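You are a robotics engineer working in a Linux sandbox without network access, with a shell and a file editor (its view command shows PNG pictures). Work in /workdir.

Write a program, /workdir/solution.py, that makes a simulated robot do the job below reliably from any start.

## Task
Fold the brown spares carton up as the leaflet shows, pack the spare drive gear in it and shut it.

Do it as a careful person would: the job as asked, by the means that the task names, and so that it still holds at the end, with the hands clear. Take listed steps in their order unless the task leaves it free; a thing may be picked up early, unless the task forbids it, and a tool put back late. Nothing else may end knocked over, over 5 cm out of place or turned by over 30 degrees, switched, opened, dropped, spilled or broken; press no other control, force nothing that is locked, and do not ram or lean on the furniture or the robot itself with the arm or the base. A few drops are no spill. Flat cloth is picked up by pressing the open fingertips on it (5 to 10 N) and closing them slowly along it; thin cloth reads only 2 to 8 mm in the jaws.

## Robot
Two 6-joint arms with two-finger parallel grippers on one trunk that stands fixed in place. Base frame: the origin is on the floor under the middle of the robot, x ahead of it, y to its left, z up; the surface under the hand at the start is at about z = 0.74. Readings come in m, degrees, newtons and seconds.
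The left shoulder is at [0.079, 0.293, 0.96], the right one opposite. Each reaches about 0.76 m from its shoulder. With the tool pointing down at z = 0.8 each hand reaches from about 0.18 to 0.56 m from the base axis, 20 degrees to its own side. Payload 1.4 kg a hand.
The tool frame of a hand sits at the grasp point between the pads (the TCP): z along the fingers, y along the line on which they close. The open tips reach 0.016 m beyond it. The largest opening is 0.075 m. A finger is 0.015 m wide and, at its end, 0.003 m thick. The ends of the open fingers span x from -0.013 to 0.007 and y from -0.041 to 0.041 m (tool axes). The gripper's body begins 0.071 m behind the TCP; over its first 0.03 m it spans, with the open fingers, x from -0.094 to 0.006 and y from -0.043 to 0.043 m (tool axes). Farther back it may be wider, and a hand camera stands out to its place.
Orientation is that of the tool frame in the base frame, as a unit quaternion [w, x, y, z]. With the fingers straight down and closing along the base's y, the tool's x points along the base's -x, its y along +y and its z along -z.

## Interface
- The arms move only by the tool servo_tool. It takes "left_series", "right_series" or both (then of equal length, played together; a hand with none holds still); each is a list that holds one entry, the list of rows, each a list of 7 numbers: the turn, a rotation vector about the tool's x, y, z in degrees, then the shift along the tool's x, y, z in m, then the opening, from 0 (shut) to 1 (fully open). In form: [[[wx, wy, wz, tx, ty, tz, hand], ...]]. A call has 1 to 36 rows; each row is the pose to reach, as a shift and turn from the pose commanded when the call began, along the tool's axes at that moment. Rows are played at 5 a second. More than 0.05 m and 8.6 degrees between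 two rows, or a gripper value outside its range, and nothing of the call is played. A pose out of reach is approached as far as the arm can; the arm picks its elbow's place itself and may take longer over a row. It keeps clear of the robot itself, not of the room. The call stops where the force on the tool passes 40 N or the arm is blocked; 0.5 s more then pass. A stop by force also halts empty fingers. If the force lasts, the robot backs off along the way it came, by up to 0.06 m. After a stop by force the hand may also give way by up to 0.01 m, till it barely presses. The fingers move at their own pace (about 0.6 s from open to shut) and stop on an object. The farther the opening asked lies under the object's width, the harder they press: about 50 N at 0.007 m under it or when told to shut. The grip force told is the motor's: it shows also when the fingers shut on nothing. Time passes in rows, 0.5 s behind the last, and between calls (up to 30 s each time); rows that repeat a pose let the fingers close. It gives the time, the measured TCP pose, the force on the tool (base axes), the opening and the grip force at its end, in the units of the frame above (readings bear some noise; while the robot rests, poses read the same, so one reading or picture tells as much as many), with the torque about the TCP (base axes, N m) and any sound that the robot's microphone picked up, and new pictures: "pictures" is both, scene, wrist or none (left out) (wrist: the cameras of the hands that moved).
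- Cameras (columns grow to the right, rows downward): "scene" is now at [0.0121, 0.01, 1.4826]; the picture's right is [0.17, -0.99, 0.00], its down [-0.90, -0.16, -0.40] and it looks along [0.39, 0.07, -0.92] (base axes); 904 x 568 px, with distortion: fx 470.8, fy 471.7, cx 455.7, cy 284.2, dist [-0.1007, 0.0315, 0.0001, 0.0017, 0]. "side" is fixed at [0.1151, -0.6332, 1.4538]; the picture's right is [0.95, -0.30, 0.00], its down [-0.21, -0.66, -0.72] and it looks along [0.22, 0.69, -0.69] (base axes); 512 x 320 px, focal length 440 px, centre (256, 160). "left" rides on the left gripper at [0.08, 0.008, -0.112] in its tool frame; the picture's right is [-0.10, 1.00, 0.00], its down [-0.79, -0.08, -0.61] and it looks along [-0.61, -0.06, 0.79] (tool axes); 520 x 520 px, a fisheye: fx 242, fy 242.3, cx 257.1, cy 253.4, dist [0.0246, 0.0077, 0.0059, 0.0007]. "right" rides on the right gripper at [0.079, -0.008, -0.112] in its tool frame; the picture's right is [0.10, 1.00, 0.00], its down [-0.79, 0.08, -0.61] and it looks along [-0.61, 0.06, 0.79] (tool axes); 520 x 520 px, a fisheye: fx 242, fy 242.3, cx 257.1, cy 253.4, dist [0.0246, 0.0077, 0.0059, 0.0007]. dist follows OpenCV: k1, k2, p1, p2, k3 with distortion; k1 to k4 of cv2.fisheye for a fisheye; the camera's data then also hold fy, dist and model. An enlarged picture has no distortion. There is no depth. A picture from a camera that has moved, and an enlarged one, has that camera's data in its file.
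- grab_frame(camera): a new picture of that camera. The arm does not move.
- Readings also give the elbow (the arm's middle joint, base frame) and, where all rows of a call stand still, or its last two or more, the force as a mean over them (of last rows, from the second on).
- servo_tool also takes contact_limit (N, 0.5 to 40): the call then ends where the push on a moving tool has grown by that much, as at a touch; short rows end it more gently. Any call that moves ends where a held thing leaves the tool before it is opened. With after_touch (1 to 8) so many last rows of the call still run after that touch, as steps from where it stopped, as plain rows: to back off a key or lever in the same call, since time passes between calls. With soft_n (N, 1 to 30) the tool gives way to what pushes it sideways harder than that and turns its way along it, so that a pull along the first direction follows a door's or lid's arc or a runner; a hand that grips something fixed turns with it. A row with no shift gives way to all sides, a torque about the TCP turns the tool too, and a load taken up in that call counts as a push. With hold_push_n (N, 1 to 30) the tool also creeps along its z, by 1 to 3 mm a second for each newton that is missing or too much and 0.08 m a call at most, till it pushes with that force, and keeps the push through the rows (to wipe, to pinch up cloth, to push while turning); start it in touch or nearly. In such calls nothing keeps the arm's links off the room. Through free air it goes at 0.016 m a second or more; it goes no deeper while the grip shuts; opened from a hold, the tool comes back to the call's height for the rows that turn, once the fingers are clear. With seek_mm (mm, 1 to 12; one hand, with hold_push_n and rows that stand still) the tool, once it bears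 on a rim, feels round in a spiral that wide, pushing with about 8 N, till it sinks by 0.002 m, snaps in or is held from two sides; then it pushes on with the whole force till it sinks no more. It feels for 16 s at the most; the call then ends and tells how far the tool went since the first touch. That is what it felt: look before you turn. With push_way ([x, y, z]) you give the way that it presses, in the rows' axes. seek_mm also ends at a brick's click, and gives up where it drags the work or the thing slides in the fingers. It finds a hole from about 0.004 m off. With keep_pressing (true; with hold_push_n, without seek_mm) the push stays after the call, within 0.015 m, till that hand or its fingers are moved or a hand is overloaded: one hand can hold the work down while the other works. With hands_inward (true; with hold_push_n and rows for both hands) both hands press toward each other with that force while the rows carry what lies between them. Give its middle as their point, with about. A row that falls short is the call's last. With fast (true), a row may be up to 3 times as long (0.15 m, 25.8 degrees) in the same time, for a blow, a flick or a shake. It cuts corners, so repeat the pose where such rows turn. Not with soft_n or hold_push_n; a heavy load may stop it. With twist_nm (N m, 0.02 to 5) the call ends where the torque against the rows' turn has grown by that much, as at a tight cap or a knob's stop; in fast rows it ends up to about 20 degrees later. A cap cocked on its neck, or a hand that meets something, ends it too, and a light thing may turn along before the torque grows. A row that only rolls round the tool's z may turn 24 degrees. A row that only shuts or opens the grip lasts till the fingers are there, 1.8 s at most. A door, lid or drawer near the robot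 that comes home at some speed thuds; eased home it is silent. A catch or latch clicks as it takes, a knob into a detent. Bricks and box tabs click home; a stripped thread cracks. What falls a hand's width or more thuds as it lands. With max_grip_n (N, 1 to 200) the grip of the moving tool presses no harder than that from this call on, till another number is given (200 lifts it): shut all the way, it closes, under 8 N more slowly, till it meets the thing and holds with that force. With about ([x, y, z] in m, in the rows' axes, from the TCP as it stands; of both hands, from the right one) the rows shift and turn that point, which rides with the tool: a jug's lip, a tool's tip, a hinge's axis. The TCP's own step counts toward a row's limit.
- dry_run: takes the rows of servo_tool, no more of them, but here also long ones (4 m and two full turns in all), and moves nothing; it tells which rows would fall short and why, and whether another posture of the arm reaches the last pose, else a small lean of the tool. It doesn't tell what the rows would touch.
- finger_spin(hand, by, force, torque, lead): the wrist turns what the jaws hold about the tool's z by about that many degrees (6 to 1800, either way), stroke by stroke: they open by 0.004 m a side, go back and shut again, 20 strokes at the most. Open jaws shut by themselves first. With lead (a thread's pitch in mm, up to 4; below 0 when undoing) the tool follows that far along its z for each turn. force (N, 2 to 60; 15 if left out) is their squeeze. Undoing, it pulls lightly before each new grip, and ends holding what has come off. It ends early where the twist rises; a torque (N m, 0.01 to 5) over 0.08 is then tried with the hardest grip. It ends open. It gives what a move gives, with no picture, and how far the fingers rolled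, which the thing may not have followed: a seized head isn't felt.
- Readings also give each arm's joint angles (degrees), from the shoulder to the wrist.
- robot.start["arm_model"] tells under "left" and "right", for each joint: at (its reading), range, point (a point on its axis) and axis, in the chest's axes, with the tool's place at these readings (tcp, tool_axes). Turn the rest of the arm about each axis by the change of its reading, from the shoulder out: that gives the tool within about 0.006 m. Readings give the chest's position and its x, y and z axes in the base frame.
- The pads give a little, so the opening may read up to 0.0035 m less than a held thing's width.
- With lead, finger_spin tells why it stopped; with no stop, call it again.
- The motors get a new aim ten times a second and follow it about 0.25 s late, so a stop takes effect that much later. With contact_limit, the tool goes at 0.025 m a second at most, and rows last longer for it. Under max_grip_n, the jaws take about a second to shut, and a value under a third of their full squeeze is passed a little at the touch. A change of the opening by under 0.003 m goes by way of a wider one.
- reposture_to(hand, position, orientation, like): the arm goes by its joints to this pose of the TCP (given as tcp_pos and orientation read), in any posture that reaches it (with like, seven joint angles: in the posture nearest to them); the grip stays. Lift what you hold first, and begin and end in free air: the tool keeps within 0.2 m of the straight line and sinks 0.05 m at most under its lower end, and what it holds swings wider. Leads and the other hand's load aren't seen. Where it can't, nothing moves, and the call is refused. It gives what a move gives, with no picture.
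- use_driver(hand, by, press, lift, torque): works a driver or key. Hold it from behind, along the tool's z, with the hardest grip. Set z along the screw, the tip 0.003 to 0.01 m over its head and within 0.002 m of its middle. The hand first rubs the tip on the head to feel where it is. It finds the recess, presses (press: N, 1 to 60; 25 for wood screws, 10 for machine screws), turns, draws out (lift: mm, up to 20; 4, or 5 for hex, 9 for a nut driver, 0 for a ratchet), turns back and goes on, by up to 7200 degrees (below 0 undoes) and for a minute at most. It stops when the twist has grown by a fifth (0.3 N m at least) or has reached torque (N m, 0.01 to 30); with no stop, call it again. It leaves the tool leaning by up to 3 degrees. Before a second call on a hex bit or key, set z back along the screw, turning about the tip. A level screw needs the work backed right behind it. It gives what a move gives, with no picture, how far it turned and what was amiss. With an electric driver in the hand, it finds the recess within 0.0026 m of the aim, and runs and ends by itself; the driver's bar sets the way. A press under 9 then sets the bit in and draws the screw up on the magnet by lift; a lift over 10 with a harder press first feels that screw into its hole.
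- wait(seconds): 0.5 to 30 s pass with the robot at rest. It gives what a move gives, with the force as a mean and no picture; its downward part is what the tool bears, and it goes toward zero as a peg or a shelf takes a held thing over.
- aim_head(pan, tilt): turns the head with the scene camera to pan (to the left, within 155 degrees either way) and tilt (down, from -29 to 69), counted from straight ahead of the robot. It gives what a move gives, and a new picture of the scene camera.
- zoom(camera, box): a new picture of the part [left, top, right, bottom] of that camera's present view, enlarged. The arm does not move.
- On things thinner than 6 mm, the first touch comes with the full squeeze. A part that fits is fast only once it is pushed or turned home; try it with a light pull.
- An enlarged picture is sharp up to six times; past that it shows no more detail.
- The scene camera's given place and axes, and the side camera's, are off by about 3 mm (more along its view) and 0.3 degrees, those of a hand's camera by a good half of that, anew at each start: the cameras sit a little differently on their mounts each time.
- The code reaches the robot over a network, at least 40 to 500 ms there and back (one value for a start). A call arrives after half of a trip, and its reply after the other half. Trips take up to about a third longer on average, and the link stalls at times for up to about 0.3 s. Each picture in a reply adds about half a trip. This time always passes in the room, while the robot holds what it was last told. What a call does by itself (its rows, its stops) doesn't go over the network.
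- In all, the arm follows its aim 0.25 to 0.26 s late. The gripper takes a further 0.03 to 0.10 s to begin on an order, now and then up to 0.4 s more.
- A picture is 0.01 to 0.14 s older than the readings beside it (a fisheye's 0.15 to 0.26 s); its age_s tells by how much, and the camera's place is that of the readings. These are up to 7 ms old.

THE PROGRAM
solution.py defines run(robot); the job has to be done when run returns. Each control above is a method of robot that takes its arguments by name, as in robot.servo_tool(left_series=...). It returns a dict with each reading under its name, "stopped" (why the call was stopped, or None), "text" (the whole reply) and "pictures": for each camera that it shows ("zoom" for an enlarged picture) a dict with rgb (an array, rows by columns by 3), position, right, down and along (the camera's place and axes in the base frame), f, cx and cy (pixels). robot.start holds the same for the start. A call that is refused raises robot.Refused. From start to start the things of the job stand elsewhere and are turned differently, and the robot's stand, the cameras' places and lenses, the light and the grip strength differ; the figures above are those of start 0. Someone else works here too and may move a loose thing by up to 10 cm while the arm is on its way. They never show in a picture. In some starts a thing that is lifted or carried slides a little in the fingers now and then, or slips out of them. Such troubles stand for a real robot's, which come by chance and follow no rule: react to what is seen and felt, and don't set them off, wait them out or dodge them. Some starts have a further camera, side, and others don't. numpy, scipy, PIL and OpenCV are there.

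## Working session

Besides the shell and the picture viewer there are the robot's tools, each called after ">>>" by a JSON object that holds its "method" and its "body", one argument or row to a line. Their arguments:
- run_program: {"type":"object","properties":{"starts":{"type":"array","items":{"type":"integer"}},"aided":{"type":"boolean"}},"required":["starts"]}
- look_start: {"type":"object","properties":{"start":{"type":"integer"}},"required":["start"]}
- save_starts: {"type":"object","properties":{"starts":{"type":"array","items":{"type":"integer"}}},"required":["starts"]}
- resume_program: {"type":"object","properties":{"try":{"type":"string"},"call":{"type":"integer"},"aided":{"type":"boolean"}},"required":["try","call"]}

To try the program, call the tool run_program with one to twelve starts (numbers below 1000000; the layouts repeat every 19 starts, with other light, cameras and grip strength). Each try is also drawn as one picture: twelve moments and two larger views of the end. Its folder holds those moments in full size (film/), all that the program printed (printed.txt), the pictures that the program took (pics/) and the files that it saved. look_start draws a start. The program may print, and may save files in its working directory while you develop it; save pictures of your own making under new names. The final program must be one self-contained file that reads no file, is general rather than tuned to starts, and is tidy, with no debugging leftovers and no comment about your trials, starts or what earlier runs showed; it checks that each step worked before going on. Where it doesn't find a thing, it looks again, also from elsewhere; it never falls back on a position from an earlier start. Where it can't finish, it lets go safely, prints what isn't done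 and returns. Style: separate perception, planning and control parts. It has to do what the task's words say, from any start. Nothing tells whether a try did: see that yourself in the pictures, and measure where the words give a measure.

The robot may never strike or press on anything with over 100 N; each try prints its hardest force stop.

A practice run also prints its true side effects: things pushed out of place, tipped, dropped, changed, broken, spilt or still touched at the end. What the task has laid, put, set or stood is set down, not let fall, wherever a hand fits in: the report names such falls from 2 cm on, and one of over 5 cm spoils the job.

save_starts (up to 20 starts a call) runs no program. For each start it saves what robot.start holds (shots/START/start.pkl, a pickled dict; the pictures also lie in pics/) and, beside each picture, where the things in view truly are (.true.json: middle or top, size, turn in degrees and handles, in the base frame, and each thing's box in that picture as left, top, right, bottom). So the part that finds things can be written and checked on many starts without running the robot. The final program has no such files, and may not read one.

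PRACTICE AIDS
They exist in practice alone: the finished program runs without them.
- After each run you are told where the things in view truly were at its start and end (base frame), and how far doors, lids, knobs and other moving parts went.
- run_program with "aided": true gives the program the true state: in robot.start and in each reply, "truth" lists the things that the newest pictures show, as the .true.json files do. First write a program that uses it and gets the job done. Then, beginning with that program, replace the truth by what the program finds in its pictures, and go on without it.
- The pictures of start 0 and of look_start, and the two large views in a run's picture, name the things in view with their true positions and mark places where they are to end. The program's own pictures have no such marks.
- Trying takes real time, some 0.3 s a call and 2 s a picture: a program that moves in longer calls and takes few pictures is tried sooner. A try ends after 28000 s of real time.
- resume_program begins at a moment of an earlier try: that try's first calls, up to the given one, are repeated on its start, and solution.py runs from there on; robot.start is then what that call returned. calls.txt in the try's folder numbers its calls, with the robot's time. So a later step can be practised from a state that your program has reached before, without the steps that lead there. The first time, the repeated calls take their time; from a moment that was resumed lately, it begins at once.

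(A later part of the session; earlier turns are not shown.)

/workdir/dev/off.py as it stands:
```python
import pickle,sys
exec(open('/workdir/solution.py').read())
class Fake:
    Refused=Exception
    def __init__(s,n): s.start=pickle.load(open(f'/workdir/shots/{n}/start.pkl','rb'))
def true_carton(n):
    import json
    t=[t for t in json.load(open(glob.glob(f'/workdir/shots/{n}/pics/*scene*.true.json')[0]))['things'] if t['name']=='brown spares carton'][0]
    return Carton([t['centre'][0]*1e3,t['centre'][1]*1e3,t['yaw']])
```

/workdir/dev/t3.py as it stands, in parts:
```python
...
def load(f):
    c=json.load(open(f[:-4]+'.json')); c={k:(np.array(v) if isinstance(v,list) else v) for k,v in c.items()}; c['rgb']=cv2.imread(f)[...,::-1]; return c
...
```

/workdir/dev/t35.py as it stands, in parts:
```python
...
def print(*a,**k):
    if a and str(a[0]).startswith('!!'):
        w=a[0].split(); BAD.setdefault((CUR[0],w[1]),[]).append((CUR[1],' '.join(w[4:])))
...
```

```bash
cd /workdir; cat src/b_perception.py
```

```text
# ================================================================ perception

def sampled(image, pixels):
    pixels = np.asarray(pixels, 'f')
    return cv2.remap(image, pixels[..., 0], pixels[..., 1], cv2.INTER_LINEAR)


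def typical(image, mask, otherwise, percentile=50):
    return np.percentile(image[mask], percentile) if mask.sum() > 500 else otherwise


def camera_pose(picture):
    axes = np.array([picture['right'], picture['down'], picture['along']]).T
    return pose_of(Rotation.from_matrix(axes).as_matrix(), np.multiply(picture['position'], 1e3))


class View:
    """A picture with its lens, the camera's pose and the point that pose is corrected about."""

    def __init__(self, picture, pose, pivot, doubt):
        self.pose, self.pivot, self.doubt = pose, pivot, np.repeat(doubt, 3).astype(float)
        self.focal = np.array([picture['f'], picture.get('fy', picture['f'])])
        self.middle = np.array([picture['cx'], picture['cy']]) - .5
        self.lens = picture.get('dist')
        rgb = picture['rgb'].astype('f') + 4
        self.red = np.ascontiguousarray(rgb[..., 0])
        soft = cv2.GaussianBlur(rgb, (0, 0), .6)
        self.light = np.ascontiguousarray(soft[..., 0])
        warmth = np.log(soft[..., 0] / soft[..., 2])
        warm = (warmth > .25) & (self.light > 70)
        card_warmth, self.card_light = typical(warmth, warm, .45), typical(self.light, warm, 170.0)
        lit = self.light > .32 * self.card_light
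        beside = (cv2.dilate(warm.astype('u1'), np.ones((31, 31))) > 0) & lit & (warmth < card_warmth - .35)
        table_warmth = typical(warmth, beside, card_warmth - .7, 35)
        brown = (warmth - table_warmth) / (card_warmth - table_warmth)
        self.card = ((brown > .65) & (self.light > .25 * self.card_light)).astype('f')
        self.table = ((brown < .31) & lit).astype('f')
        shade = np.log(self.light)
        self.rough = cv2.GaussianBlur(np.abs(shade - cv2.GaussianBlur(shade, (0, 0), 2.5)), (0, 0), 1.5)

    def project(self, points):
        local = (points - self.pose[:3, 3]) @ self.pose[:3, :3]
        across, ahead, k = local[..., :2], local[..., 2:], self.lens
        if k is not None and len(k) == 4:
            radius = np.linalg.norm(across, axis=-1, keepdims=True) + 1e-9
            angle = np.arctan2(radius, ahead)
            flat = across / radius * angle * np.polyval([*k[::-1], 1], angle ** 2)
        else:
            flat = across / np.maximum(ahead, 1)
            if k is not None:
                square = np.minimum((flat ** 2).sum(-1, keepdims=True), 3)
                skew = np.array([k[3], k[2]])
                flat = flat * (np.polyval([k[4], k[1], k[0], 1], square)
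                               + 2 * (flat @ skew)[..., None]) + square * skew
        return flat * self.focal + self.middle

    def correct(self, step):
        self.pose = turn_about(self.pivot, step[3:], step[:3]) @ self.pose
        self.pivot = self.pivot + step[:3]


def first_hits(poses, eye, targets, skip):
    """How far along the way from the eye to each target (1 is there) card is first met."""
    nearest = np.full(len(targets), np.inf)
    for name, pose in poses.items():
        back = np.linalg.inv(pose)
        start, end = carried(back, eye), carried(back, targets)
        for face in (0, CARD):
            share = (face - start[2]) / (end[:, 2] - start[2] + 1e-9)
            hit = within(PANELS[name].outline, start + (end - start) * share[:, None])
            nearest = np.where(hit & (share > 0) & ~skip[name], np.minimum(nearest, share), nearest)
    return nearest


def clears_chest(eye, points):
    """Whether the line of sight to each point passes the front of the robot's chest."""
    ahead, height = CHEST_EDGE
    share = np.clip((eye[2] - height) / np.maximum(eye[2] - points[:, 2], 1), 0, 1)
    return eye[0] + share * (points[:, 0] - eye[0]) > ahead


Edges = namedtuple('Edges', 'owner points pixels normals slope band on_card')


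def visible_edges(carton, view, names=tuple(PANELS)):
    """The carton's cut edges that this view should show, and how each appears in it."""
    poses, eye = carton.panel_poses(), view.pose[:3, 3]
    owner, points, outward, depth = [], [], [], []
    for name in names:
        pose, (edge, normals) = poses[name], CUT_EDGES[name]
        facing = unit(eye - carried(pose, edge)) @ pose[:3, 2]
        front = facing[:, None] > 0
        keep = np.abs(facing) > .12
        owner += [list(PANELS).index(name)] * keep.sum()
        points.append(carried(pose, edge + front * Z * CARD)[keep])
        outward.append(normals[keep] @ pose[:3, :3].T)
        depth.append((np.where(front, -CARD, CARD) * pose[:3, 2])[keep])
    owner = np.array(owner, int)
    points, outward, depth = (np.concatenate(part) for part in (points, outward, depth))
    pixels = view.project(points)
    along = view.project(points + np.cross(outward, depth) / CARD) - pixels
    normals = unit(along[:, ::-1] * (1, -1) + 1e-9)
    slope = np.stack([((view.project(points + axis) - pixels) * normals).sum(1)
                      for axis in (X, Y, Z)], 1)
    sign = np.sign((slope * outward).sum(1))[:, None]
    normals, slope = normals * sign, slope * sign
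    band = np.maximum((slope * depth).sum(1), 0)
    own = {name: owner == i for i, name in enumerate(PANELS)}
    beside = points + depth * (band[:, None] > 0) + 4 * slope / (slope ** 2).sum(1)[:, None]
    distance = np.linalg.norm(points - eye, axis=1)
    behind = (first_hits(poses, eye, beside, own) - 1) * distance
    keep = (first_hits(poses, eye, points - outward, own) > 1 - 1 / distance) & (behind > 8)
    keep &= (np.isinf(behind) | (band > 1)) & clears_chest(eye, points)
    keep &= ((pixels > 8) & (pixels < np.array(view.red.shape[::-1]) - 8)).all(1)
    return Edges(*(part[keep] for part in
                   (owner, points, pixels, normals, slope, band, np.isfinite(behind))))


def edge_strength(view, edges, offsets):
    """How much each edge, moved outward by these pixels, looks like card ending there."""
    def at(image, extra):
        moved = (offsets + np.reshape(extra, (-1, 1)))[..., None]
        return sampled(image, edges.pixels[:, None] + edges.normals[:, None] * moved)

    inside = (at(view.card, -1.5) + at(view.card, -3)) / 2
    beyond = np.where(edges.on_card[:, None], at(view.card, edges.band + 3),
                      (at(view.table, edges.band + 2.5) + at(view.table, edges.band + 4)) / 2)
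    drop = (at(view.red, -1) - at(view.red, 1)) / (at(view.light, -2.5) + 20)
    return np.where(np.minimum(inside, beyond) > .7, drop, 0)


def edge_offsets(view, edges, reach):
    """How many pixels outward each edge truly lies, and whether it was found."""
    offsets = np.arange(-reach, reach + .1, .5)
    strength = edge_strength(view, edges, offsets)
    best = (strength * np.exp(-.35 * (offsets / reach) ** 2)).argmax(1)
    row, inner = np.arange(len(best)), np.clip(best, 1, len(offsets) - 2)
    before, peak, after = (strength[row, inner + i] for i in (-1, 0, 1))
    fine = np.clip((before - after) / np.minimum(before - 2 * peak + after, -1e-6), -1, 1) / 4
    return offsets[inner] + fine * (before * after > 0), (peak > .08) & (best == inner)


Fit = namedtuple('Fit', 'found expected information')


def fit_carton(carton, views, place_doubt, fold_doubts=None, reach=12):
    """Move the carton, the named creases and the cameras, within their doubts, onto the edges seen."""
    fold_doubts = fold_doubts or {}
    first_view = 3 + len(fold_doubts)
    doubt = np.r_[place_doubt, list(fold_doubts.values()), np.ravel([v.doubt for v in views])] + 1e-4
    moved = np.zeros(len(doubt))
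    moves_with = {name: np.array([name in lineage(other) for other in PANELS]) for name in fold_doubts}
    for reach in [reach] + [r for r in (30, 20, 12, 8, 5) if r <= reach] + [3, 3]:
        poses, rows, errors, seen = carton.panel_poses(), [], [], []
        for i, view in enumerate(views):
            edges = visible_edges(carton, view)
            if len(edges.owner) == 0:
                continue
            offsets, found = edge_offsets(view, edges, reach)

            def by_turn(point):
                return np.radians(np.cross(edges.points - point, edges.slope))

            block = np.zeros((len(offsets), len(doubt)))
            block[:, :2], block[:, 2] = edges.slope[:, :2], by_turn(carton.pose[:3, 3])[:, 2]
            for j, name in enumerate(fold_doubts):
                point, axis = carton.crease(name)
                block[:, 3 + j] = (by_turn(carried(poses[name], point)) @ (poses[name][:3, :3] @ axis)
                                   * moves_with[name][edges.owner])
            block[:, first_view + 6 * i:][:, :6] = -np.c_[edges.slope, by_turn(view.pivot)]
            rows.append(block[found])
            errors.append(offsets[found])
            seen.append(np.c_[edges.owner, found])
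        if not rows:
            return Fit(dict.fromkeys(PANELS, 0), dict.fromkeys(PANELS, 0), np.diag(0 * doubt))
        rows, errors, seen = np.concatenate(rows), np.concatenate(errors), np.concatenate(seen)
        step = np.zeros(len(doubt))
        for scale in [reach] + [reach / 4] * 5:
            weight = 1 / (1 + ((errors - rows @ step) / scale) ** 2) / max(1, reach / 5) ** 2
            information = (rows.T * weight) @ rows
            step = np.linalg.solve(information + np.diag(doubt ** -2),
                                   (rows.T * weight) @ errors - moved / doubt ** 2)
        moved += step
        carton.place += step[:3]
        for j, name in enumerate(fold_doubts):
            carton.folds[name] += step[3 + j]
        for i, view in enumerate(views):
            view.correct(step[first_view + 6 * i:][:6])
    matched = seen[seen[:, 1] > 0, 0][np.abs(errors - rows @ step) < 1.5]
    return Fit({name: int((matched == i).sum()) for i, name in enumerate(PANELS)},
               {name: int((seen[:, 0] == i).sum()) for i, name in enumerate(PANELS)}, information)


def table_grid(step, height=0.0, x=(100, 760), y=(-660, 560)):
    xs, ys = np.meshgrid(np.arange(*x, step), np.arange(*y, step))
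    return np.stack([xs, ys, 0 * xs + TABLE + height], -1)


def silhouette(carton, to_pixels, shape):
    mask = np.zeros(shape, 'f')
    for name, pose in carton.panel_poses().items():
        corners = np.concatenate([np.insert(PANELS[name].outline, 2, face, 1) for face in (0, CARD)])
        hull = cv2.convexHull(np.round(to_pixels(carried(pose, corners))).astype(np.int32))
        cv2.fillConvexPoly(mask, hull, 1)
    return mask


def search_place(carton, view, yaws, step=4.0):
    """Put the carton, folded as it is, where it best covers the card seen; the share that it covers."""
    grid = table_grid(step, CARD)
    pixels, eye, half = view.project(grid), view.pose[:3, 3], int(310 / step)
    card, table = (np.pad(sampled(mask, pixels), half) for mask in (view.card, view.table))

    def shadow(points):
        fall = (points - eye) * (TABLE + CARD - eye[2]) / (points[:, 2:] - eye[2])
        return ((eye + fall)[:, :2] - carton.place[:2]) / step + half

    best = (-np.inf, None, 0)
    for yaw in yaws:
        shape = silhouette(Carton((*carton.place[:2], yaw), carton.folds), shadow, (2 * half + 1,) * 2)
        rim = cv2.dilate(shape, np.ones((9, 9))) - shape
        score = cv2.matchTemplate(card - table, shape - rim, cv2.TM_CCORR)
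        row, column = np.unravel_index(score.argmax(), score.shape)
        if score[row, column] > best[0]:
            covered = (card[row:, column:][:len(shape), :len(shape)] * shape).sum() / shape.sum()
            best = (score[row, column], (*grid[row, column, :2], yaw), covered)
    carton.place = np.array(best[1])
    return best[2]


def find_carton(carton, view, yaws):
    """The carton, folded as it is, wherever this view shows it; None if it does not."""
    found = carton.copy()
    if search_place(found, view, yaws) < .35:
        return None
    fit_carton(found, [view], (20, 20, 5), reach=8)
    return found


def misfit(carton, view):
    """The area (mm2) over which the carton covers bare table, or card near it lies uncovered."""
    card, table = view.card[::2, ::2], view.table[::2, ::2]
    shape = silhouette(carton, lambda points: view.project(points) / 2, card.shape)
    scale = 2 * np.linalg.norm(carton.pose[:3, 3] - view.pose[:3, 3]) / view.focal[0]
    return (shape * table + (1 - shape) * card).sum() * scale ** 2


def flutes(carton, view, names):
    """For points on the cut edges that face the camera, how clearly (-1 to 1) corrugation shows there."""
    poses, eye, marks = carton.panel_poses(), view.pose[:3, 3], [np.zeros(0)]
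    for name in names:
        points, normals = CUT_EDGES[name]
        points = carried(poses[name], points + Z * CARD / 2)
        points = points[(unit(eye - points) * (normals @ poses[name][:3, :3].T)).sum(1) > .8]
        own = {other: np.full(len(points), other == name) for other in PANELS}
        points = points[first_hits(poses, eye, points, own) > .995]
        if len(points):
            marks.append(np.clip(sampled(view.rough, view.project(points)[None])[0] / .05 - 1, -1, 1))
    return np.concatenate(marks)


def evidence(carton, view, names=tuple(PANELS), reach=2):
    """How well the picture bears these panels out, and the share of their edges that it shows."""
    edges = visible_edges(carton, view, names)
    found = np.zeros(0, bool)
    if len(edges.owner):
        found = edge_strength(view, edges, np.arange(-reach, reach + .1)).max(1) > .08
    return (found.sum() - (~found).sum() / 2 + 1.5 * flutes(carton, view, names).sum() - misfit(carton, view) / 60,
            found.sum() / max(len(found), 1))


def search_fold(carton, view, name):
    """Set a crease to the angle at which the panels on it show best."""
    names = [other for other in PANELS if name in lineage(other)]
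    angles, scores = np.arange(-20 if name == 'flap' else -10, 101, 4.0), []
    for angle in angles:
        carton.folds[name] = angle
        scores.append(evidence(carton, view, names, 5)[0])
    carton.folds[name] = angles[np.argmax(scores)]


Match = namedtuple('Match', 'score share carton')


def track_carton(carton, view, loose):
    """The carton as this view shows it, with the evidence for it.

    The loose creases are sought both near where they are expected and over all their angles.
    """
    def fitted(guess):
        fit_carton(guess, [view], (8, 8, 3), dict.fromkeys(loose, 10), reach=20)
        return Match(*evidence(guess, view), guess)

    best = fitted(carton.copy())
    for guess in (best.carton.copy(), Carton(best.carton.place, carton.folds)):
        before = dict(guess.folds)
        for name in loose:
            search_fold(guess, view, name)
        if all(abs(guess.folds[name] - before[name]) < 7 for name in loose):
            break
        searched = fitted(guess)
        if searched.score > best.score + 3:
            best = searched
    return best


FINGERTIPS = np.array([(5.4, -39.2, 15.5), (5.4, 39.2, 15.5)])


def camera_shift(view, green):
    """How far a hand's camera sits from its drawn place, by where it sees the open fingertips.

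    The view has the camera's drawn pose in the tool's axes; green is the brightest
    that each pixel has been, so that only the fingers are dark in it.
    """
    fine = np.arange(-10, 10, .25)
    pixels = view.project(FINGERTIPS)
    for pixel in pixels:
        patch = sampled(green, pixel + np.stack(np.meshgrid(fine, fine), -1))
        finger, ground = np.percentile(patch[-8:], 15), np.median(patch[:16])
        dark = patch < (finger + ground) / 2
        top = np.argmax(dark.sum(1) >= 6)
        if ground < 1.3 * finger or not 8 < top < 68:
            return np.zeros(3)
        pixel += fine[np.nonzero(dark[top:top + 8])[1]].mean(), fine[top]
    return least_squares(lambda shift: (view.project(FINGERTIPS - shift) - pixels).ravel(), np.zeros(3)).x


def ring_mean(image, inner, outer):
    span = np.arange(-np.ceil(outer), np.ceil(outer) + 1)
    radius = np.hypot(*np.meshgrid(span, span))
    kernel = np.clip(outer + .5 - radius, 0, 1) * np.clip(radius - inner + .5 + (inner == 0), 0, 1)
    return cv2.filter2D(image, -1, (kernel / kernel.sum()).astype('f'))


def search_gear(view, x, y, floor=0.0, step=1.5):
    """Where in these bounds the gear stands: a dark bore in a light hub, on a disc with a dark rim."""
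    def shade(points):
        return np.log(sampled(view.light, view.project(points)) + 8)

    grid = table_grid(step, floor + GEAR_HEIGHT, x, y)
    top = shade(grid)
    contrast = ring_mean(top, 9 / step, 12.5 / step) - ring_mean(top, 0, 6.5 / step)
    peaks = (contrast == cv2.dilate(contrast, np.ones((9, 9)))) & (contrast > .35)
    if not peaks.any():
        return None
    middles = grid[peaks]
    around = np.c_[np.transpose(cos_sin(np.arange(0, 360, 7.5))), np.zeros(48)]

    def sectors(radii, depth=0):
        rings = [shade(middles[:, None] + around * radius - Z * depth) for radius in radii]
        return np.mean(rings, 0).reshape(-1, 12, 4).mean(2)

    bore, hub = sectors((0, 2, 4)).mean(1), sectors((10, 11.5))
    disc, rim = sectors((20, 22.5), 25), sectors((28, 30), 29)
    score = np.minimum(np.minimum(hub.min(1), np.percentile(disc, 20, 1)) - bore - .2,
                       2 * np.percentile(disc - rim, 30, 1))
    return middles[score.argmax(), :2] if score.max() > .15 else None
```

```bash
cd /workdir; cat dev/sim.py; echo ------; cat dev/guard.py; echo ------; cat dev/t28.py; echo -----; cat dev/t30.py; echo ----; cat dev/t35.py
```

```text
exec(open('/workdir/dev/off.py').read()); exec(open('/workdir/dev/guard.py').read())
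EXTRA=np.array([-1.2,-2.7,-3.,2.5,9.4,23.5,-17.5,0.,8.])
def fplay(self,rows,aims,**kw):
    tr={a:a.playable(t) for a,t in rows.items()}; n=max(map(len,tr.values())); worst=(999,); body=999; far=0; mg=(99,)
    for i in range(n):
        J={a:(tr[a][min(i,len(tr[a])-1)][0],tr[a][min(i,len(tr[a])-1)][2]) if a in tr else (a.commanded,a.aim.width) for a in self.arms}
        worst=min(worst,gap(self.left,*J[self.left],self.right,*J[self.right],EXTRA,True))
        for a in tr:
            S=spheres(a,*J[a]); S=S[S[:,4]<5]; body=min(body,(S[:,0]-S[:,3]).min()); far=max(far,(S[:,0]+S[:,3]-np.maximum(S[:,2]-TABLE,0)*.25).max())
            m=np.minimum(J[a][0]-a.limits[:,0],a.limits[:,1]-J[a][0]); m[2]=min(m[2],J[a][0][2]-25); mg=min(mg,(m.min(),a.name[0]+str(m.argmin()+1)))
    for a in tr: a.commanded=a.joints=tr[a][-1][0]; a.width=max(2.5,tr[a][-1][2])
    for a,aim in aims.items(): a.aim=aim
    fr=[f for f in traceback.extract_stack() if f.name not in('fplay','move','swing','<module>','pl','park')][-1]
    flag='!!' if worst[0]<20 or body<165 or mg[0]<8 else '  '
    if flag=='!!' or VERB: print(f'{flag} {fr.name}:{fr.lineno} rows {n} gap {worst[0]:.0f}{worst[1:]} body {body:.0f} far {far:.0f} margin {mg[0]:.0f} {mg[1]}')
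VERB=True
Rig.play=fplay
Rig.feel_for=lambda self,aims:self.move({a:[m] for a,m in aims.items()})
def say(*a): pass
class SPY:
    folds=staticmethod(lambda:{"FW":90})
class Rob(Fake):
    def __getattr__(s,k): return lambda **kw:None
def fake_job(place,n=13):
    job=Job(Rob(n)); job.carton=Carton(place)
    for a in job.rig.arms: a.aim=parking(a); a.commanded=a.joints=a.joints_for(a.aim)
    return job
def hand_points(width,skip=0,fingers=(1,-1)):
    P=[]
    for h in np.arange(skip,87,3.):
        x0=-5.5-.93*min(h,80); th=np.interp(h,(0,27,73,87),(3,8,26,26))
        xs=np.linspace(x0,6.5,int((6.5-x0)/4)+2); ts=np.linspace(0,th,int(th/4)+2)
        for s in fingers:
            P+=[(x,s*(width/2+t),TIP-h) for x in xs for t in (0,th)]+[(x,s*(width/2+t),TIP-h) for x in (x0,6.5) for t in ts]
    P+=[(x,y,z) for x in np.arange(-94,7,5) for y in np.arange(-43,44,4.3) for z in (-71,)]+[(x,y,z) for x in (-94,6) for y in np.arange(-43,44,4.3) for z in (-80,-90,-101)]
    P+=[(x,y,z) for x in np.arange(-94,7,5) for y in (-43,43) for z in (-80,-90,-101)]+[(x,y,z) for x in (20,35,50,65,80,95) for y in (-20,0,20) for z in (-98,-130) if x>60 or y==0]
    return np.array(P)
def card_gap(carton,aim,skip=10,names=None,fingers=(1,-1)):
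    P=carried(aim.pose,hand_points(aim.width,skip,fingers)); out={}
    for name,pose in carton.panel_poses().items():
        if names and name not in names: continue
        q=carried(np.linalg.inv(pose),P); st,_,_,n=sides_of(PANELS[name].outline)
        a=(q[:,:2]@n.T-(st*n).sum(1)).max(1); b=np.abs(q[:,2]-1.5)-1.5
        out[name]=np.where((a>0)&(b>0),np.hypot(a,b),np.maximum(a,b)).min()
    return out
def worst(d): k=min(d,key=d.get); return round(d[k],1),k
def folded(place,**k):
    c=Carton(place)
    for n,v in k.items(): c.folds[KEY[n]]=v
    return c
def arms_gap(job,wa,W,ha,Hd):
    jw,jh=W.joints_for(wa),Hd.joints_for(ha)
    if W.margin(jw)<0 or Hd.margin(jh)<0: return -99
    return gap(W,jw,wa.width,Hd,jh,ha.width,EXTRA)
Job.observe=lambda self,loose=(),arms=None:self.park(arms)
def _ff(self,aims): self.move({a:[m] for a,m in aims.items()}); return {a:a.felt[2]-4 for a in aims}
Rig.feel_for=_ff
------
def link_poses(arm,joints):
    pose=np.eye(4); out=[]
    for point,axis,angle in zip(arm.points,arm.axes,joints-arm.zero):
        pose=pose@turn_about(point,axis*angle); out.append(pose)
    return out
def spheres(arm,joints,width):
    L=link_poses(arm,joints); T=L[5]@arm.tool; P=[carried(L[i],arm.points[i]) for i in range(6)]
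    S=[]
    def add(k,pts,r):
        for p in np.atleast_2d(pts): S.append((*p,r,k))
    for s in (1,-1):
        add(0,carried(T,[(0,s*(width/2+3),8),(-8,s*(width/2+4),-12)]),10)
        add(0,carried(T,[(-6,s*(width/2+6),-35),(-30,s*(width/2+6),-35),(-6,s*(width/2+6),-58),(-30,s*(width/2+6),-58),(-55,s*(width/2+6),-58)]),14)
    add(1,carried(T,[(x,y,-88) for x in (-76,-44,-12) for y in (-25,0,25)]),20)
    add(2,carried(T,[(80,8*arm.side,-116)]),20); add(3,carried(T,[(20,4*arm.side,-112),(50,6*arm.side,-112)]),9)
    add(4,carried(T,[(-44,0,z) for z in (-115,-140,-165)]),32)
    a5=L[4][:3,:3]@arm.axes[4]; a4=L[3][:3,:3]@arm.axes[3]
    add(5,[P[4]],25); add(6,[P[4]-a5*75],25); add(7,[P[3]+a4*20,P[3]-a4*20],36)
    add(8,[P[3]+(P[2]-P[3])*t for t in np.linspace(.15,1,7)],35)
    return np.array(S)
def gap(a,ja,wa,b,jb,wb,extra=np.zeros(9),which=False):
    A,B=spheres(a,ja,wa),spheres(b,jb,wb)
    d=np.linalg.norm(A[:,None,:3]-B[None,:,:3],axis=2)-(A[:,3]+extra[A[:,4].astype(int)])[:,None]-(B[:,3]+extra[B[:,4].astype(int)])[None]
    i,j=np.unravel_index(d.argmin(),d.shape)
    return (d.min(),int(A[i,4]),int(B[j,4])) if which else d.min()
------
exec(open('/workdir/dev/sim.py').read())
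def tipinfo(*a): pass
def gear_truth(): pass
def seen_folds(*a): pass
VERB=len(sys.argv)>1
Rig.look_closely=Rig.hand_view=Rig.wait=Rig.look=Rig.scene_view=lambda *a:None
G=[np.array([391,116.])]
Job.find_gear=lambda s:(s.rig.park(),G[0])[1]; search_gear=lambda *a,**k:G[0]; free_spot=lambda v:np.array([490,310.])
Job.is_gear_inside=lambda s:True; Job.has_moved=lambda s:False
def _obs(self,loose=(),states=({},)):
    self.rig.park([self.back] if self.holding_tray else None); self.carton.folds.update(states[-1] if FIRST[0] or len(states)<2 else states[0]); FIRST[0]|=len(states)>1
Job.observe=_obs; FIRST=[False]
_mg=Job.move_gear
def mg(s,spot,goal,floor): _mg(s,spot,goal,floor); G[0]=goal
Job.move_gear=mg
def say(*a):
    if a[0]=='TROUBLE': print(*a)
def pl(self,rows,aims,**kw):
    fplay(self,rows,aims,**kw)
    f=[f.name for f in traceback.extract_stack()]
    for a in rows:
        if aims[a].width==0: a.width=29 if 'move_gear' in f else 2.5 if 'clamp' in f else 9
        if 'pinch' in f and 'max_grip_n' in kw: a.width=aims[a].width+8
    if 'press_tabs' in f and 'hold' in f: self.clicks+=1
Rig.play=pl
for yaw in (178,2):
  G[0]=np.array([391,116.]); job=JOB[0]=fake_job([300,0,yaw]); job.clear_gear()
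  for name,step in job.steps()[2:]:
    print(yaw,name); step()
-----
exec(open('/workdir/dev/sim.py').read())
for place in ([340,0,180],[355,25,183],[326,-22,177],[326,22,183],[320,0,180]):
  job=fake_job(place); site=job.site; W,P=job.front,job.back
  c=folded(place,LS=88,RS=88,LFE=90,RFE=90,LBE=86,RBE=86,FW=90,WT=58,IW=121)
  print(place)
  for xw,lw,zw in ((0,-19,27),):
    wa=site.aim((xw,-58.1,zw),attitude(0,(lw,0)),0)._replace(width=8.5)
    g=card_gap(c,wa,10,[('side',1),('side',-1)])
    print(xw,lw,zw,'side gap',worst(g)[0],'elbow',round(W.joints_for(wa)[2]))
    for xp,lp,ly,cam in ((56,30,5,90),(56,24,5,90),(48,28,5,90),(48,28,0,90),(48,28,8,75),(48,28,8,60),(56,24,8,75)):
      pa=site.aim((xp,-55,60),attitude(cam,(lp,ly)),0,None,(0,0,-28)); j=P.joints_for(pa)
      print('   ',xp,lp,ly,cam,'gap',round(arms_gap(job,wa,W,pa,P)),'q',j,'margin',round(P.margin(j)),'near',round(P.nearest(j,0)),round(P.nearest(P.joints_for(drawn_back(pa,60)),0)),round(P.margin(P.joints_for(drawn_back(pa,60)))))
print(P.limits)
----
exec(open('/workdir/dev/t28.py').read().split('for yaw in')[0])
import itertools
BAD={}
def say(*a):
    if a[0]=='TROUBLE': BAD.setdefault((CUR[0],str(a[1]),tuple(a[2][1:4])),set()).add(CUR[1])
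CUR=[0,0]
def bring(self,ahead,slack=7):
    self.carton.place=np.array([ahead,0,90+90*self.site.near])+np.array(OFF)*[slack,slack+9,2+slack/5]
Job.bring_to=bring
_print=print
def print(*a,**k):
    if a and str(a[0]).startswith('!!'):
        w=a[0].split(); BAD.setdefault((CUR[0],w[1]),[]).append((CUR[1],' '.join(w[4:])))
for OFF in itertools.product((1,-1),repeat=3):
  FIRST[0]=False; G[0]=np.array([490,310.]); job=JOB[0]=fake_job([300,0,180])
  for name,step in job.steps()[2:7]:
    CUR[:]=name,OFF
    try: step()
    except Trouble as t: BAD.setdefault((name,'FAIL',str(t)),set()).add(OFF); break
for k,v in BAD.items(): _print(k,v if isinstance(v,set) else (len(v),min(v,key=lambda e:float(e[1].split()[1].split('(')[0]))[1],min(v,key=lambda e:float(e[1].split('body ')[1].split()[0]))))
```

View /workdir/pics/leaf.png

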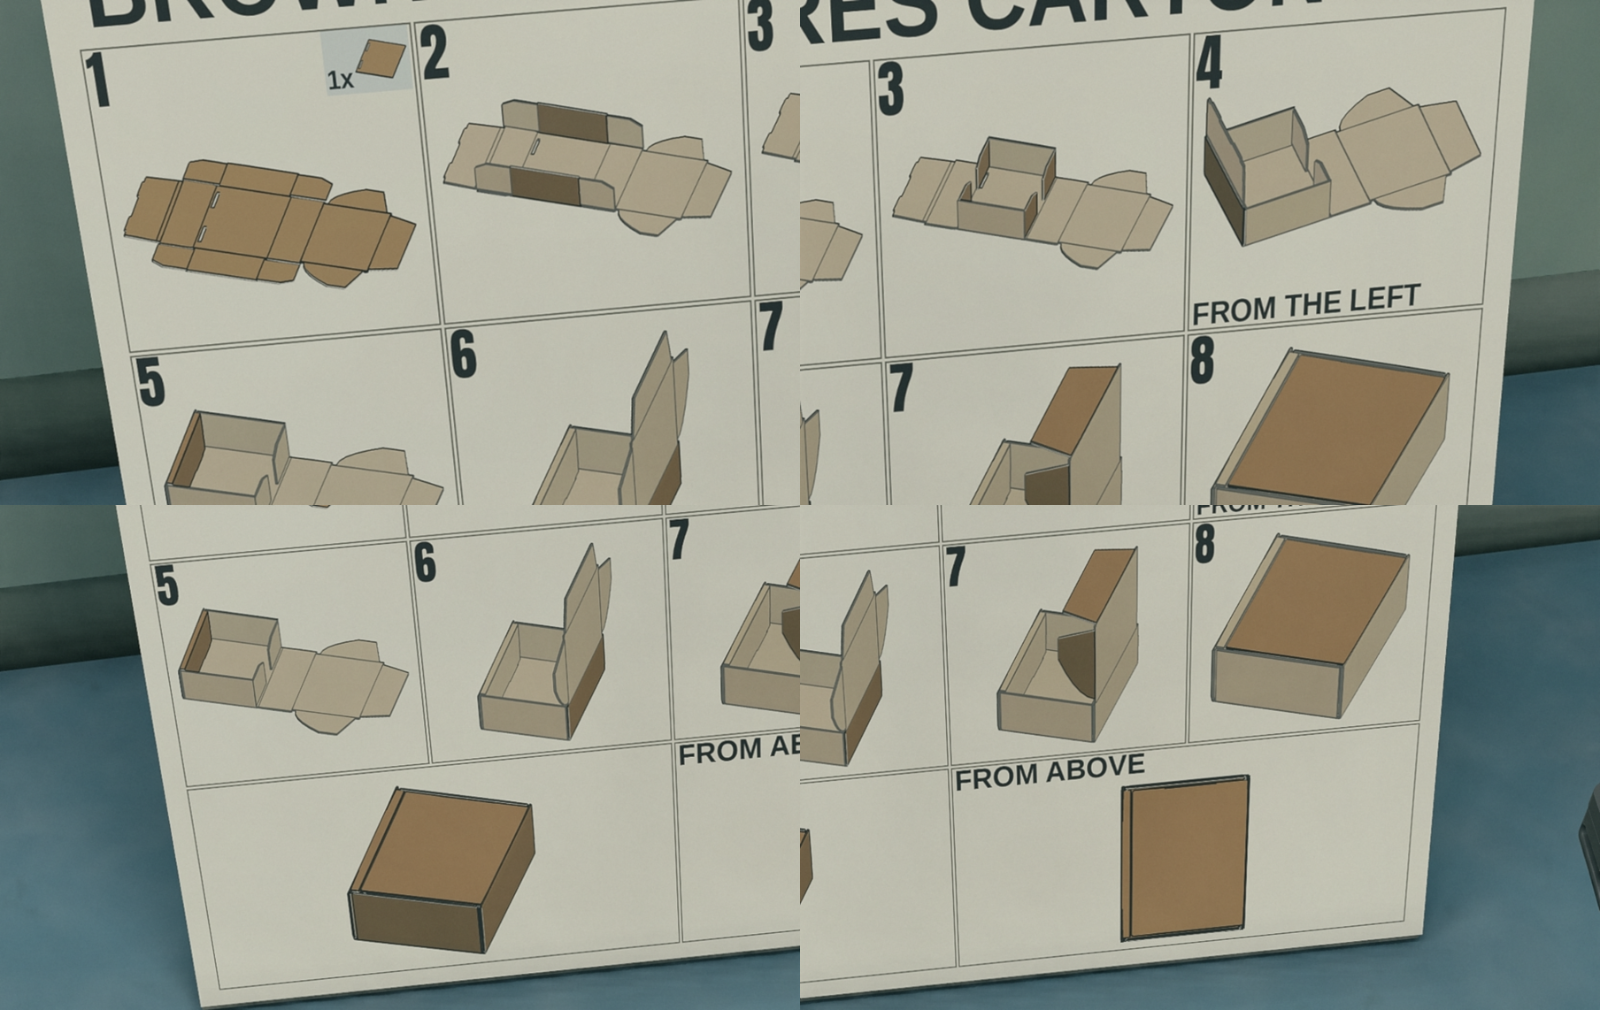

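```bash
cd /workdir; ./build.sh; python dev/t28.py 2>&1 | head -60; python dev/t30.py | head -20; diff <(sed -n '/def press_tabs/,/def seat/p' src_049/e_job.py) /dev/null | head -60; grep -n "press" src_049/e_job.py | head -30
```

```text
178 raising the far side
178 raising the near side
178 folding the front ears in
178 folding the back ears in
178 raising the front wall and rolling it over
!! roll_front_wall:1765 rows 44 gap 13(0, 1) body 228 far 411 margin 35 l5
!! work:840 rows 2 gap 15(0, 1) body 229 far 387 margin 40 l4
!! work:840 rows 2 gap 17(5, 6) body 229 far 391 margin 43 l4
!! work:840 rows 2 gap 17(5, 6) body 229 far 393 margin 45 l4
!! work:840 rows 2 gap 19(5, 6) body 229 far 393 margin 46 l4
!! withdraw:851 rows 5 gap 19(5, 5) body 243 far 388 margin 53 r3
!! hold:1540 rows 17 gap -34(8, 5) body 159 far 404 margin 29 r4
!! hold:1541 rows 8 gap -4(2, 1) body 166 far 283 margin 39 r4
!! withdraw:851 rows 4 gap -2(2, 1) body 167 far 283 margin 41 r4
!! press_tabs:1789 rows 17 gap -37(8, 6) body 188 far 410 margin 28 r4
!! roll_front_wall:1765 rows 22 gap 6(0, 1) body 229 far 398 margin 42 l5
!! work:840 rows 2 gap 16(5, 6) body 229 far 391 margin 43 l4
!! work:840 rows 2 gap 17(5, 6) body 229 far 393 margin 45 l4
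!! work:840 rows 2 gap 19(5, 6) body 229 far 393 margin 46 l4
!! withdraw:851 rows 5 gap 19(5, 5) body 243 far 388 margin 53 r3
!! hold:1540 rows 17 gap -34(8, 5) body 159 far 404 margin 29 r4
!! hold:1541 rows 8 gap -4(2, 1) body 166 far 283 margin 39 r4
!! withdraw:851 rows 4 gap -2(2, 1) body 167 far 283 margin 41 r4
!! press_tabs:1789 rows 17 gap -37(8, 6) body 188 far 410 margin 28 r4
178 raising the back wall
178 folding the wings in
178 folding the flap in
!! fold_flap:1853 rows 14 gap 19(5, 6) body 231 far 390 margin 40 r5
!! fold_flap:1855 rows 12 gap 19(5, 6) body 200 far 375 margin 40 r5
178 packing the gear
178 shutting the lid
2 raising the far side
2 raising the near side
2 folding the front ears in
2 folding the back ears in
2 raising the front wall and rolling it over
!! roll_front_wall:1765 rows 44 gap 13(1, 0) body 228 far 411 margin 35 r5
!! work:840 rows 2 gap 15(1, 0) body 229 far 387 margin 40 r4
!! work:840 rows 2 gap 19(5, 5) body 229 far 391 margin 43 r4
!! work:840 rows 2 gap 18(5, 5) body 229 far 393 margin 45 r4
!! work:840 rows 2 gap 19(5, 5) body 229 far 393 margin 46 r4
!! withdraw:851 rows 5 gap 19(5, 5) body 243 far 388 margin 53 l3
!! hold:1540 rows 17 gap -34(5, 8) body 159 far 404 margin 29 l4
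!! hold:1541 rows 8 gap -4(1, 2) body 166 far 283 margin 39 l4
!! withdraw:851 rows 4 gap -2(1, 2) body 167 far 283 margin 41 l4
!! press_tabs:1789 rows 17 gap -30(5, 8) body 188 far 410 margin 28 l4
2 raising the back wall
2 folding the wings in
2 folding the flap in
2 packing the gear
!! move_gear:1898 rows 36 gap 333(5, 0) body 238 far 552 margin 5 l4
2 shutting the lid
[340, 0, 180]
0 -19 27 side gap 9.6 elbow 73
    56 30 5 90 gap 43 q [ 71.2  39.3 100.4  29.5 105.8 -18.5] margin 59 near 174 179 48
    56 24 5 90 gap 29 q [ 69.   39.6  97.5  33.3 101.4 -20.3] margin 55 near 185 190 44
    48 28 5 90 gap 31 q [ 69.5  39.8  98.9  30.8 104.1 -20.1] margin 57 near 185 190 47
    48 28 0 90 gap 33 q [ 69.9  43.   93.6  36.1 105.4 -19.2] margin 52 near 186 192 41
    48 28 8 75 gap 17 q [ 67.5  37.4 101.4  28.2 104.   -7.8] margin 60 near 187 193 51
    48 28 8 60 gap 2 q [ 65.9  36.6 101.5  28.5 104.8   4.9] margin 59 near 176 179 51
    56 24 8 75 gap 14 q [ 67.   37.3 100.1  30.7 101.4  -8. ] margin 57 near 187 192 48
[355, 25, 183]
0 -19 27 side gap 9.6 elbow 75
    56 30 5 90 gap 45 q [ 70.6  42.8  94.8  30.9 104.9 -22.3] margin 57 near 183 186 48
    56 24 5 90 gap 30 q [ 68.5  43.5  91.1  35.4 100.6 -23.9] margin 53 near 193 197 43
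    48 28 5 90 gap 33 q [ 69.   43.5  92.7  32.5 103.2 -23.8] margin 55 near 194 198 47
    48 28 0 90 gap 34 q [ 69.4  46.7  87.3  37.9 104.7 -22.9] margin 50 near 196 199 40
    48 28 8 75 gap 18 q [ 67.1  41.3  95.   30.  103.  -11.3] margin 58 near 199 206 50
    48 28 8 60 gap 4 q [ 65.5  40.7  94.9  30.4 103.8   1.5] margin 58 near 193 196 50
    56 24 8 75 gap 15 q [ 66.6  41.3  93.5  32.8 100.5 -11.4] margin 55 near 199 205 47
[326, -22, 177]
0 -19 27 side gap 9.6 elbow 70
111:        def pressing(share):
115:        self.rig.swing({arm: drawn_back(pressing(0), 85)})
116:        self.rig.move({arm: [raised(pressing(0), 6), pressing(0), pressing(.6), pressing(1)]}, settle=1)
232:        rig.move({arm: [pinch.pressing()]})
317:        """Raise the front wall, roll the inner wall over the ears and press its tabs into their slots."""
341:            say('pressed', tipinfo(self.site, holder), rig.clicks)
```

```bash
cd /workdir; sed -n 312,362p src_049/e_job.py; grep -n "pressed" runs/049*/trace.txt runs/04[678]*/trace.txt | cut -c1-220 | head -50; python - <<'E'
import json,glob
for n in (0,4,13,15,16):
    f=sorted(glob.glob(f'/workdir/shots/{n}/pics/*scene*.true.json'))[0]
    d=json.load(open(f))
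    d=d if isinstance(d,list) else d.get('things',d)
    print(n,[(t['name'],t.get('centre'),t.get('size')) for t in d if 'carton ' not in t['name']])
E
```

```text
        require(least() > 60, 'an ear does not stay in')

    # ---------------------------------------------------------- front wall

    def roll_front_wall(self):
        """Raise the front wall, roll the inner wall over the ears and press its tabs into their slots."""
        rig, worker, holder, clicks = self.rig, self.front, self.back, self.rig.clicks
        if self.fold('front wall') < 8:
            self.break_crease('inner wall', worker, Hinge((10, -123.4, CARD / 2), -Y), 52, 0, 1)
        push, folds = Push(self.site, -1), {name: self.fold(name) for name in FRONT_CREASES}
        if folds['wall top'] + folds['inner wall'] < 60:
            path = push.lift('front wall', 'inner wall', 52, folds, 3.5, {'inner wall': 12}) + push.tip_over()
        else:
            path = push.draw_in(folds)
        rig.swing({worker: raised(path[0], 70)})
        self.hold(holder, (15, 20), attitude(40, (3, 35)), (0, -3, -24))
        rig.move({worker: path[:1]})
        rig.move({worker: path[1:]}, max_grip_n=45)
        say('tipped', tipinfo(self.site, worker))
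        rig.work(worker, push.roll_down(lowest_tip(path[-1].pose, path[-1].width)[2] - TABLE))
        rig.move({worker: [wall_grip(self.site, 0, 22)]}, settle=4)
        say('pinched', tipinfo(self.site, worker))
        require(5 < worker.width < 14, 'the inner wall has not come down')
        rig.withdraw(holder)
        rig.park([holder])
        rig.move({worker: [wall_grip(self.site, 0, 22)]}, max_grip_n=5)
        rig.move({worker: [wall_grip(self.site, 0, 18, 32)]}, settle=1)
        for y, force in ((-55.5, 26), (-53, 30), (-58, 30), (-55.5, 33)):
            self.hold(holder, (-52, y), attitude(45, (-15, 27)), (0, 0, -force), height=58.1)
            say('pressed', tipinfo(self.site, holder), rig.clicks)
            rig.withdraw(holder, 50)
            if rig.clicks >= clicks + 2:
                break
        rig.park([holder])
        self.carton.folds.update(zip(FRONT_CREASES, (90, 80, 100) if rig.clicks > clicks else (52, 33, 72)))
        rig.move({worker: [wall_grip(self.site, 22, 18, 32)._replace(rows=3), wall_grip(self.site, 22, 90, 32)]})

    def seat_front_wall(self):
        """Press the flat fingertips across the front wall's top until it lies level."""
        rig, arm = self.rig, self.front
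        self.hold(arm, (0, -54.5), attitude(-90), (0, 0, -24), height=58.5)
        say('seating', tipinfo(self.site, arm))
        more = np.clip(35 - arm.felt[2], 0, 16)
        rig.move({arm: [arm.aim._replace(load=arm.aim.load * (1 + more / 24), rows=3)]})
        say('seating', tipinfo(self.site, arm))
        rig.wait(7)
        say('seating', tipinfo(self.site, arm))
        rig.withdraw(arm, 50)
        say('seated')

    def front_wall(self):
runs/049_start0/trace.txt:88:[241] pressed tip [-52.4 -49.9  53.1] off [ 0.7  4.2 -2.3] F [ 2.5  2.  28.8] w 0.0 2 | LS=89 RS=89 WT=82 IW=98 @=(333, 4, 742, 181, 0)
runs/049_start11/trace.txt:80:[222] pressed tip [-59.  -40.3  38.4] off [ -5.1  13.  -16.6] F [-1.1 -0.3 16.4] w 0.0 0 | WT=63 IW=116 @=(332, 5, 742, 181, 0)
runs/049_start11/trace.txt:81:[225] pressed tip [-60.1 -38.7  38. ] off [ -6.2  12.  -16.7] F [ 1.4  0.5 20.2] w 0.0 0 | RBE=85 WT=66 IW=114
runs/049_start11/trace.txt:83:[228] pressed tip [-51.9 -52.4  49.7] off [ 1.3  4.  -5.4] F [-0.2  1.9 27.9] w 0.0 2 | LS=89 RS=89 WT=81 IW=100
runs/049_start13/trace.txt:77:[210] pressed tip [-53.4 -49.9  50.9] off [-0.2  4.1 -4.4] F [ 0.  -0.4 24. ] w 0.0 2 | LS=89 RS=89 WT=80 IW=101 @=(348, 0, 742, 179, 0)
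runs/049_start13/trace.txt:81:[235] pressed tip [-53.2 -50.8  51.7] off [ 0.1  3.3 -3.6] F [ 2.3  1.2 25.5] w 0.0 2 | WT=78 IW=103 BW=1 RW=1 @=(339, 1, 745, 179, 2)
runs/049_start13/trace.txt:82:[238] pressed tip [-58.4 -40.7  42. ] off [ -4.5  10.3 -12.7] F [ 2.5  1.8 23.5] w 0.0 2 | WT=79 IW=102 BW=0 LW=1 @=(339, 1, 745, 179, 3)
runs/049_start13/trace.txt:83:[241] pressed tip [-53.4 -52.4  49.5] off [-0.1  4.2 -5.5] F [-1.7 -1.4 29.8] w 0.0 2 | WT=82 IW=99 @=(340, 1, 744, 179, 2)
runs/049_start13/trace.txt:84:[244] pressed tip [-53.5 -49.5  47.6] off [-0.2  4.4 -7.2] F [ 2.5  0.4 27.8] w 0.0 2 | WT=87 IW=94
runs/049_start13/trace.txt:88:[267] pressed tip [-54.  -51.5  51.4] off [-0.6  2.5 -3.8] F [ 1.3  0.9 25.4] w 0.0 2 | RBE=85 WT=88 IW=92 BW=1 @=(330, 2, 746, 178, 3)
runs/049_start13/trace.txt:89:[270] pressed tip [-51.9 -46.3  49. ] off [ 1.3  5.1 -6.1] F [ 2.9  0.9 27.2] w 0.0 2 | WT=90 IW=91 @=(331, 1, 746, 178, 3)
runs/049_start13/trace.txt:90:[273] pressed tip [-53.  -50.4  49.5] off [ 0.3  5.8 -5.5] F [ 1.8  1.3 27.4] w 0.0 2 | WT=91 IW=90
runs/049_start13/trace.txt:91:[276] pressed tip [-53.3 -49.3  46.4] off [-0.1  4.4 -8.4] F [ 2.9  1.3 29. ] w 0.0 2 | IW=89 @=(330, 1, 745, 178, 3)
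runs/049_start15/trace.txt:85:[235] pressed tip [-51.6 -28.2  25.7] off [  2.1  23.9 -29.4] F [11.9  6.4  6.1] w 0.0 0 | RBE=85 WT=60 IW=119 BW=0 RW=1 @=(337, -1, 743, 179, 1)
runs/049_start15/trace.txt:86:[238] pressed tip [-55.9 -27.3  27. ] off [ -2.   22.5 -27.6] F [-0.9 -2.2 16.5] w 0.0 0 | @=(338, -1, 743, 179, 1)
runs/049_start15/trace.txt:87:[241] pressed tip [-51.8 -31.   26.6] off [  1.9  23.6 -28.2] F [-0.8 -3.5 14.2] w 0.0 0 | @=(335, 1, 742, 179, 1)
runs/049_start15/trace.txt:88:[244] pressed tip [-54.  -28.7  25.7] off [ -0.1  23.4 -28.8] F [ 4.9  1.5 17.1] w 0.0 0 | @=(337, 0, 743, 179, 1)
runs/049_start16/trace.txt:97:[272] pressed tip [-56.9 -39.1  36. ] off [ -3.   13.9 -18.9] F [-0.2 -0.8 18.6] w 0.0 0 | WT=60 IW=119 @=(323, -1, 742, 2, 0)
runs/049_start16/trace.txt:98:[275] pressed tip [-59.2 -38.1  36. ] off [ -5.3  12.4 -18.6] F [ 0.5 -2.3 20.7] w 0.0 0 | @=(324, -1, 742, 2, 0)
runs/049_start16/trace.txt:99:[278] pressed tip [-55.9 -37.9  32.7] off [ -2.   17.2 -22. ] F [ 3.7  2.3 19.5] w 0.0 0 | @=(325, -1, 742, 2, 1)
runs/049_start16/trace.txt:100:[281] pressed tip [-56.6 -34.1  32.5] off [ -2.6  18.4 -22. ] F [ 1.5 -0.3 22.9] w 0.0 0 |
runs/049_start3/trace.txt:85:[230] pressed tip [-52.2 -49.9  52.2] off [ 1.   4.1 -3.1] F [-0.7  0.2 26.4] w 0.0 2 | LS=89 RS=89 WT=82 IW=98 @=(335, 0, 742, 180, 0)
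0 [('brown spares carton', [0.26, -0.002, 0.741], [0.153, 0.123, 0.003]), ('spare drive gear', [0.468, 0.241, 0.759], [0.059, 0.059, 0.038])]
4 [('brown spares carton', [0.289, -0.092, 0.741], [0.153, 0.123, 0.003]), ('spare drive gear', [0.236, 0.158, 0.759], [0.059, 0.059, 0.038])]
13 [('brown spares carton', [0.319, -0.048, 0.741], [0.153, 0.123, 0.003]), ('spare drive gear', [0.301, 0.349, 0.759], [0.059, 0.059, 0.038])]
15 [('brown spares carton', [0.251, -0.08, 0.741], [0.153, 0.123, 0.003]), ('spare drive gear', [0.507, 0.183, 0.759], [0.059, 0.059, 0.038])]
16 [('brown spares carton', [0.395, -0.248, 0.741], [0.153, 0.123, 0.003]), ('spare drive gear', [0.25, 0.044, 0.759], [0.059, 0.059, 0.038])]
```

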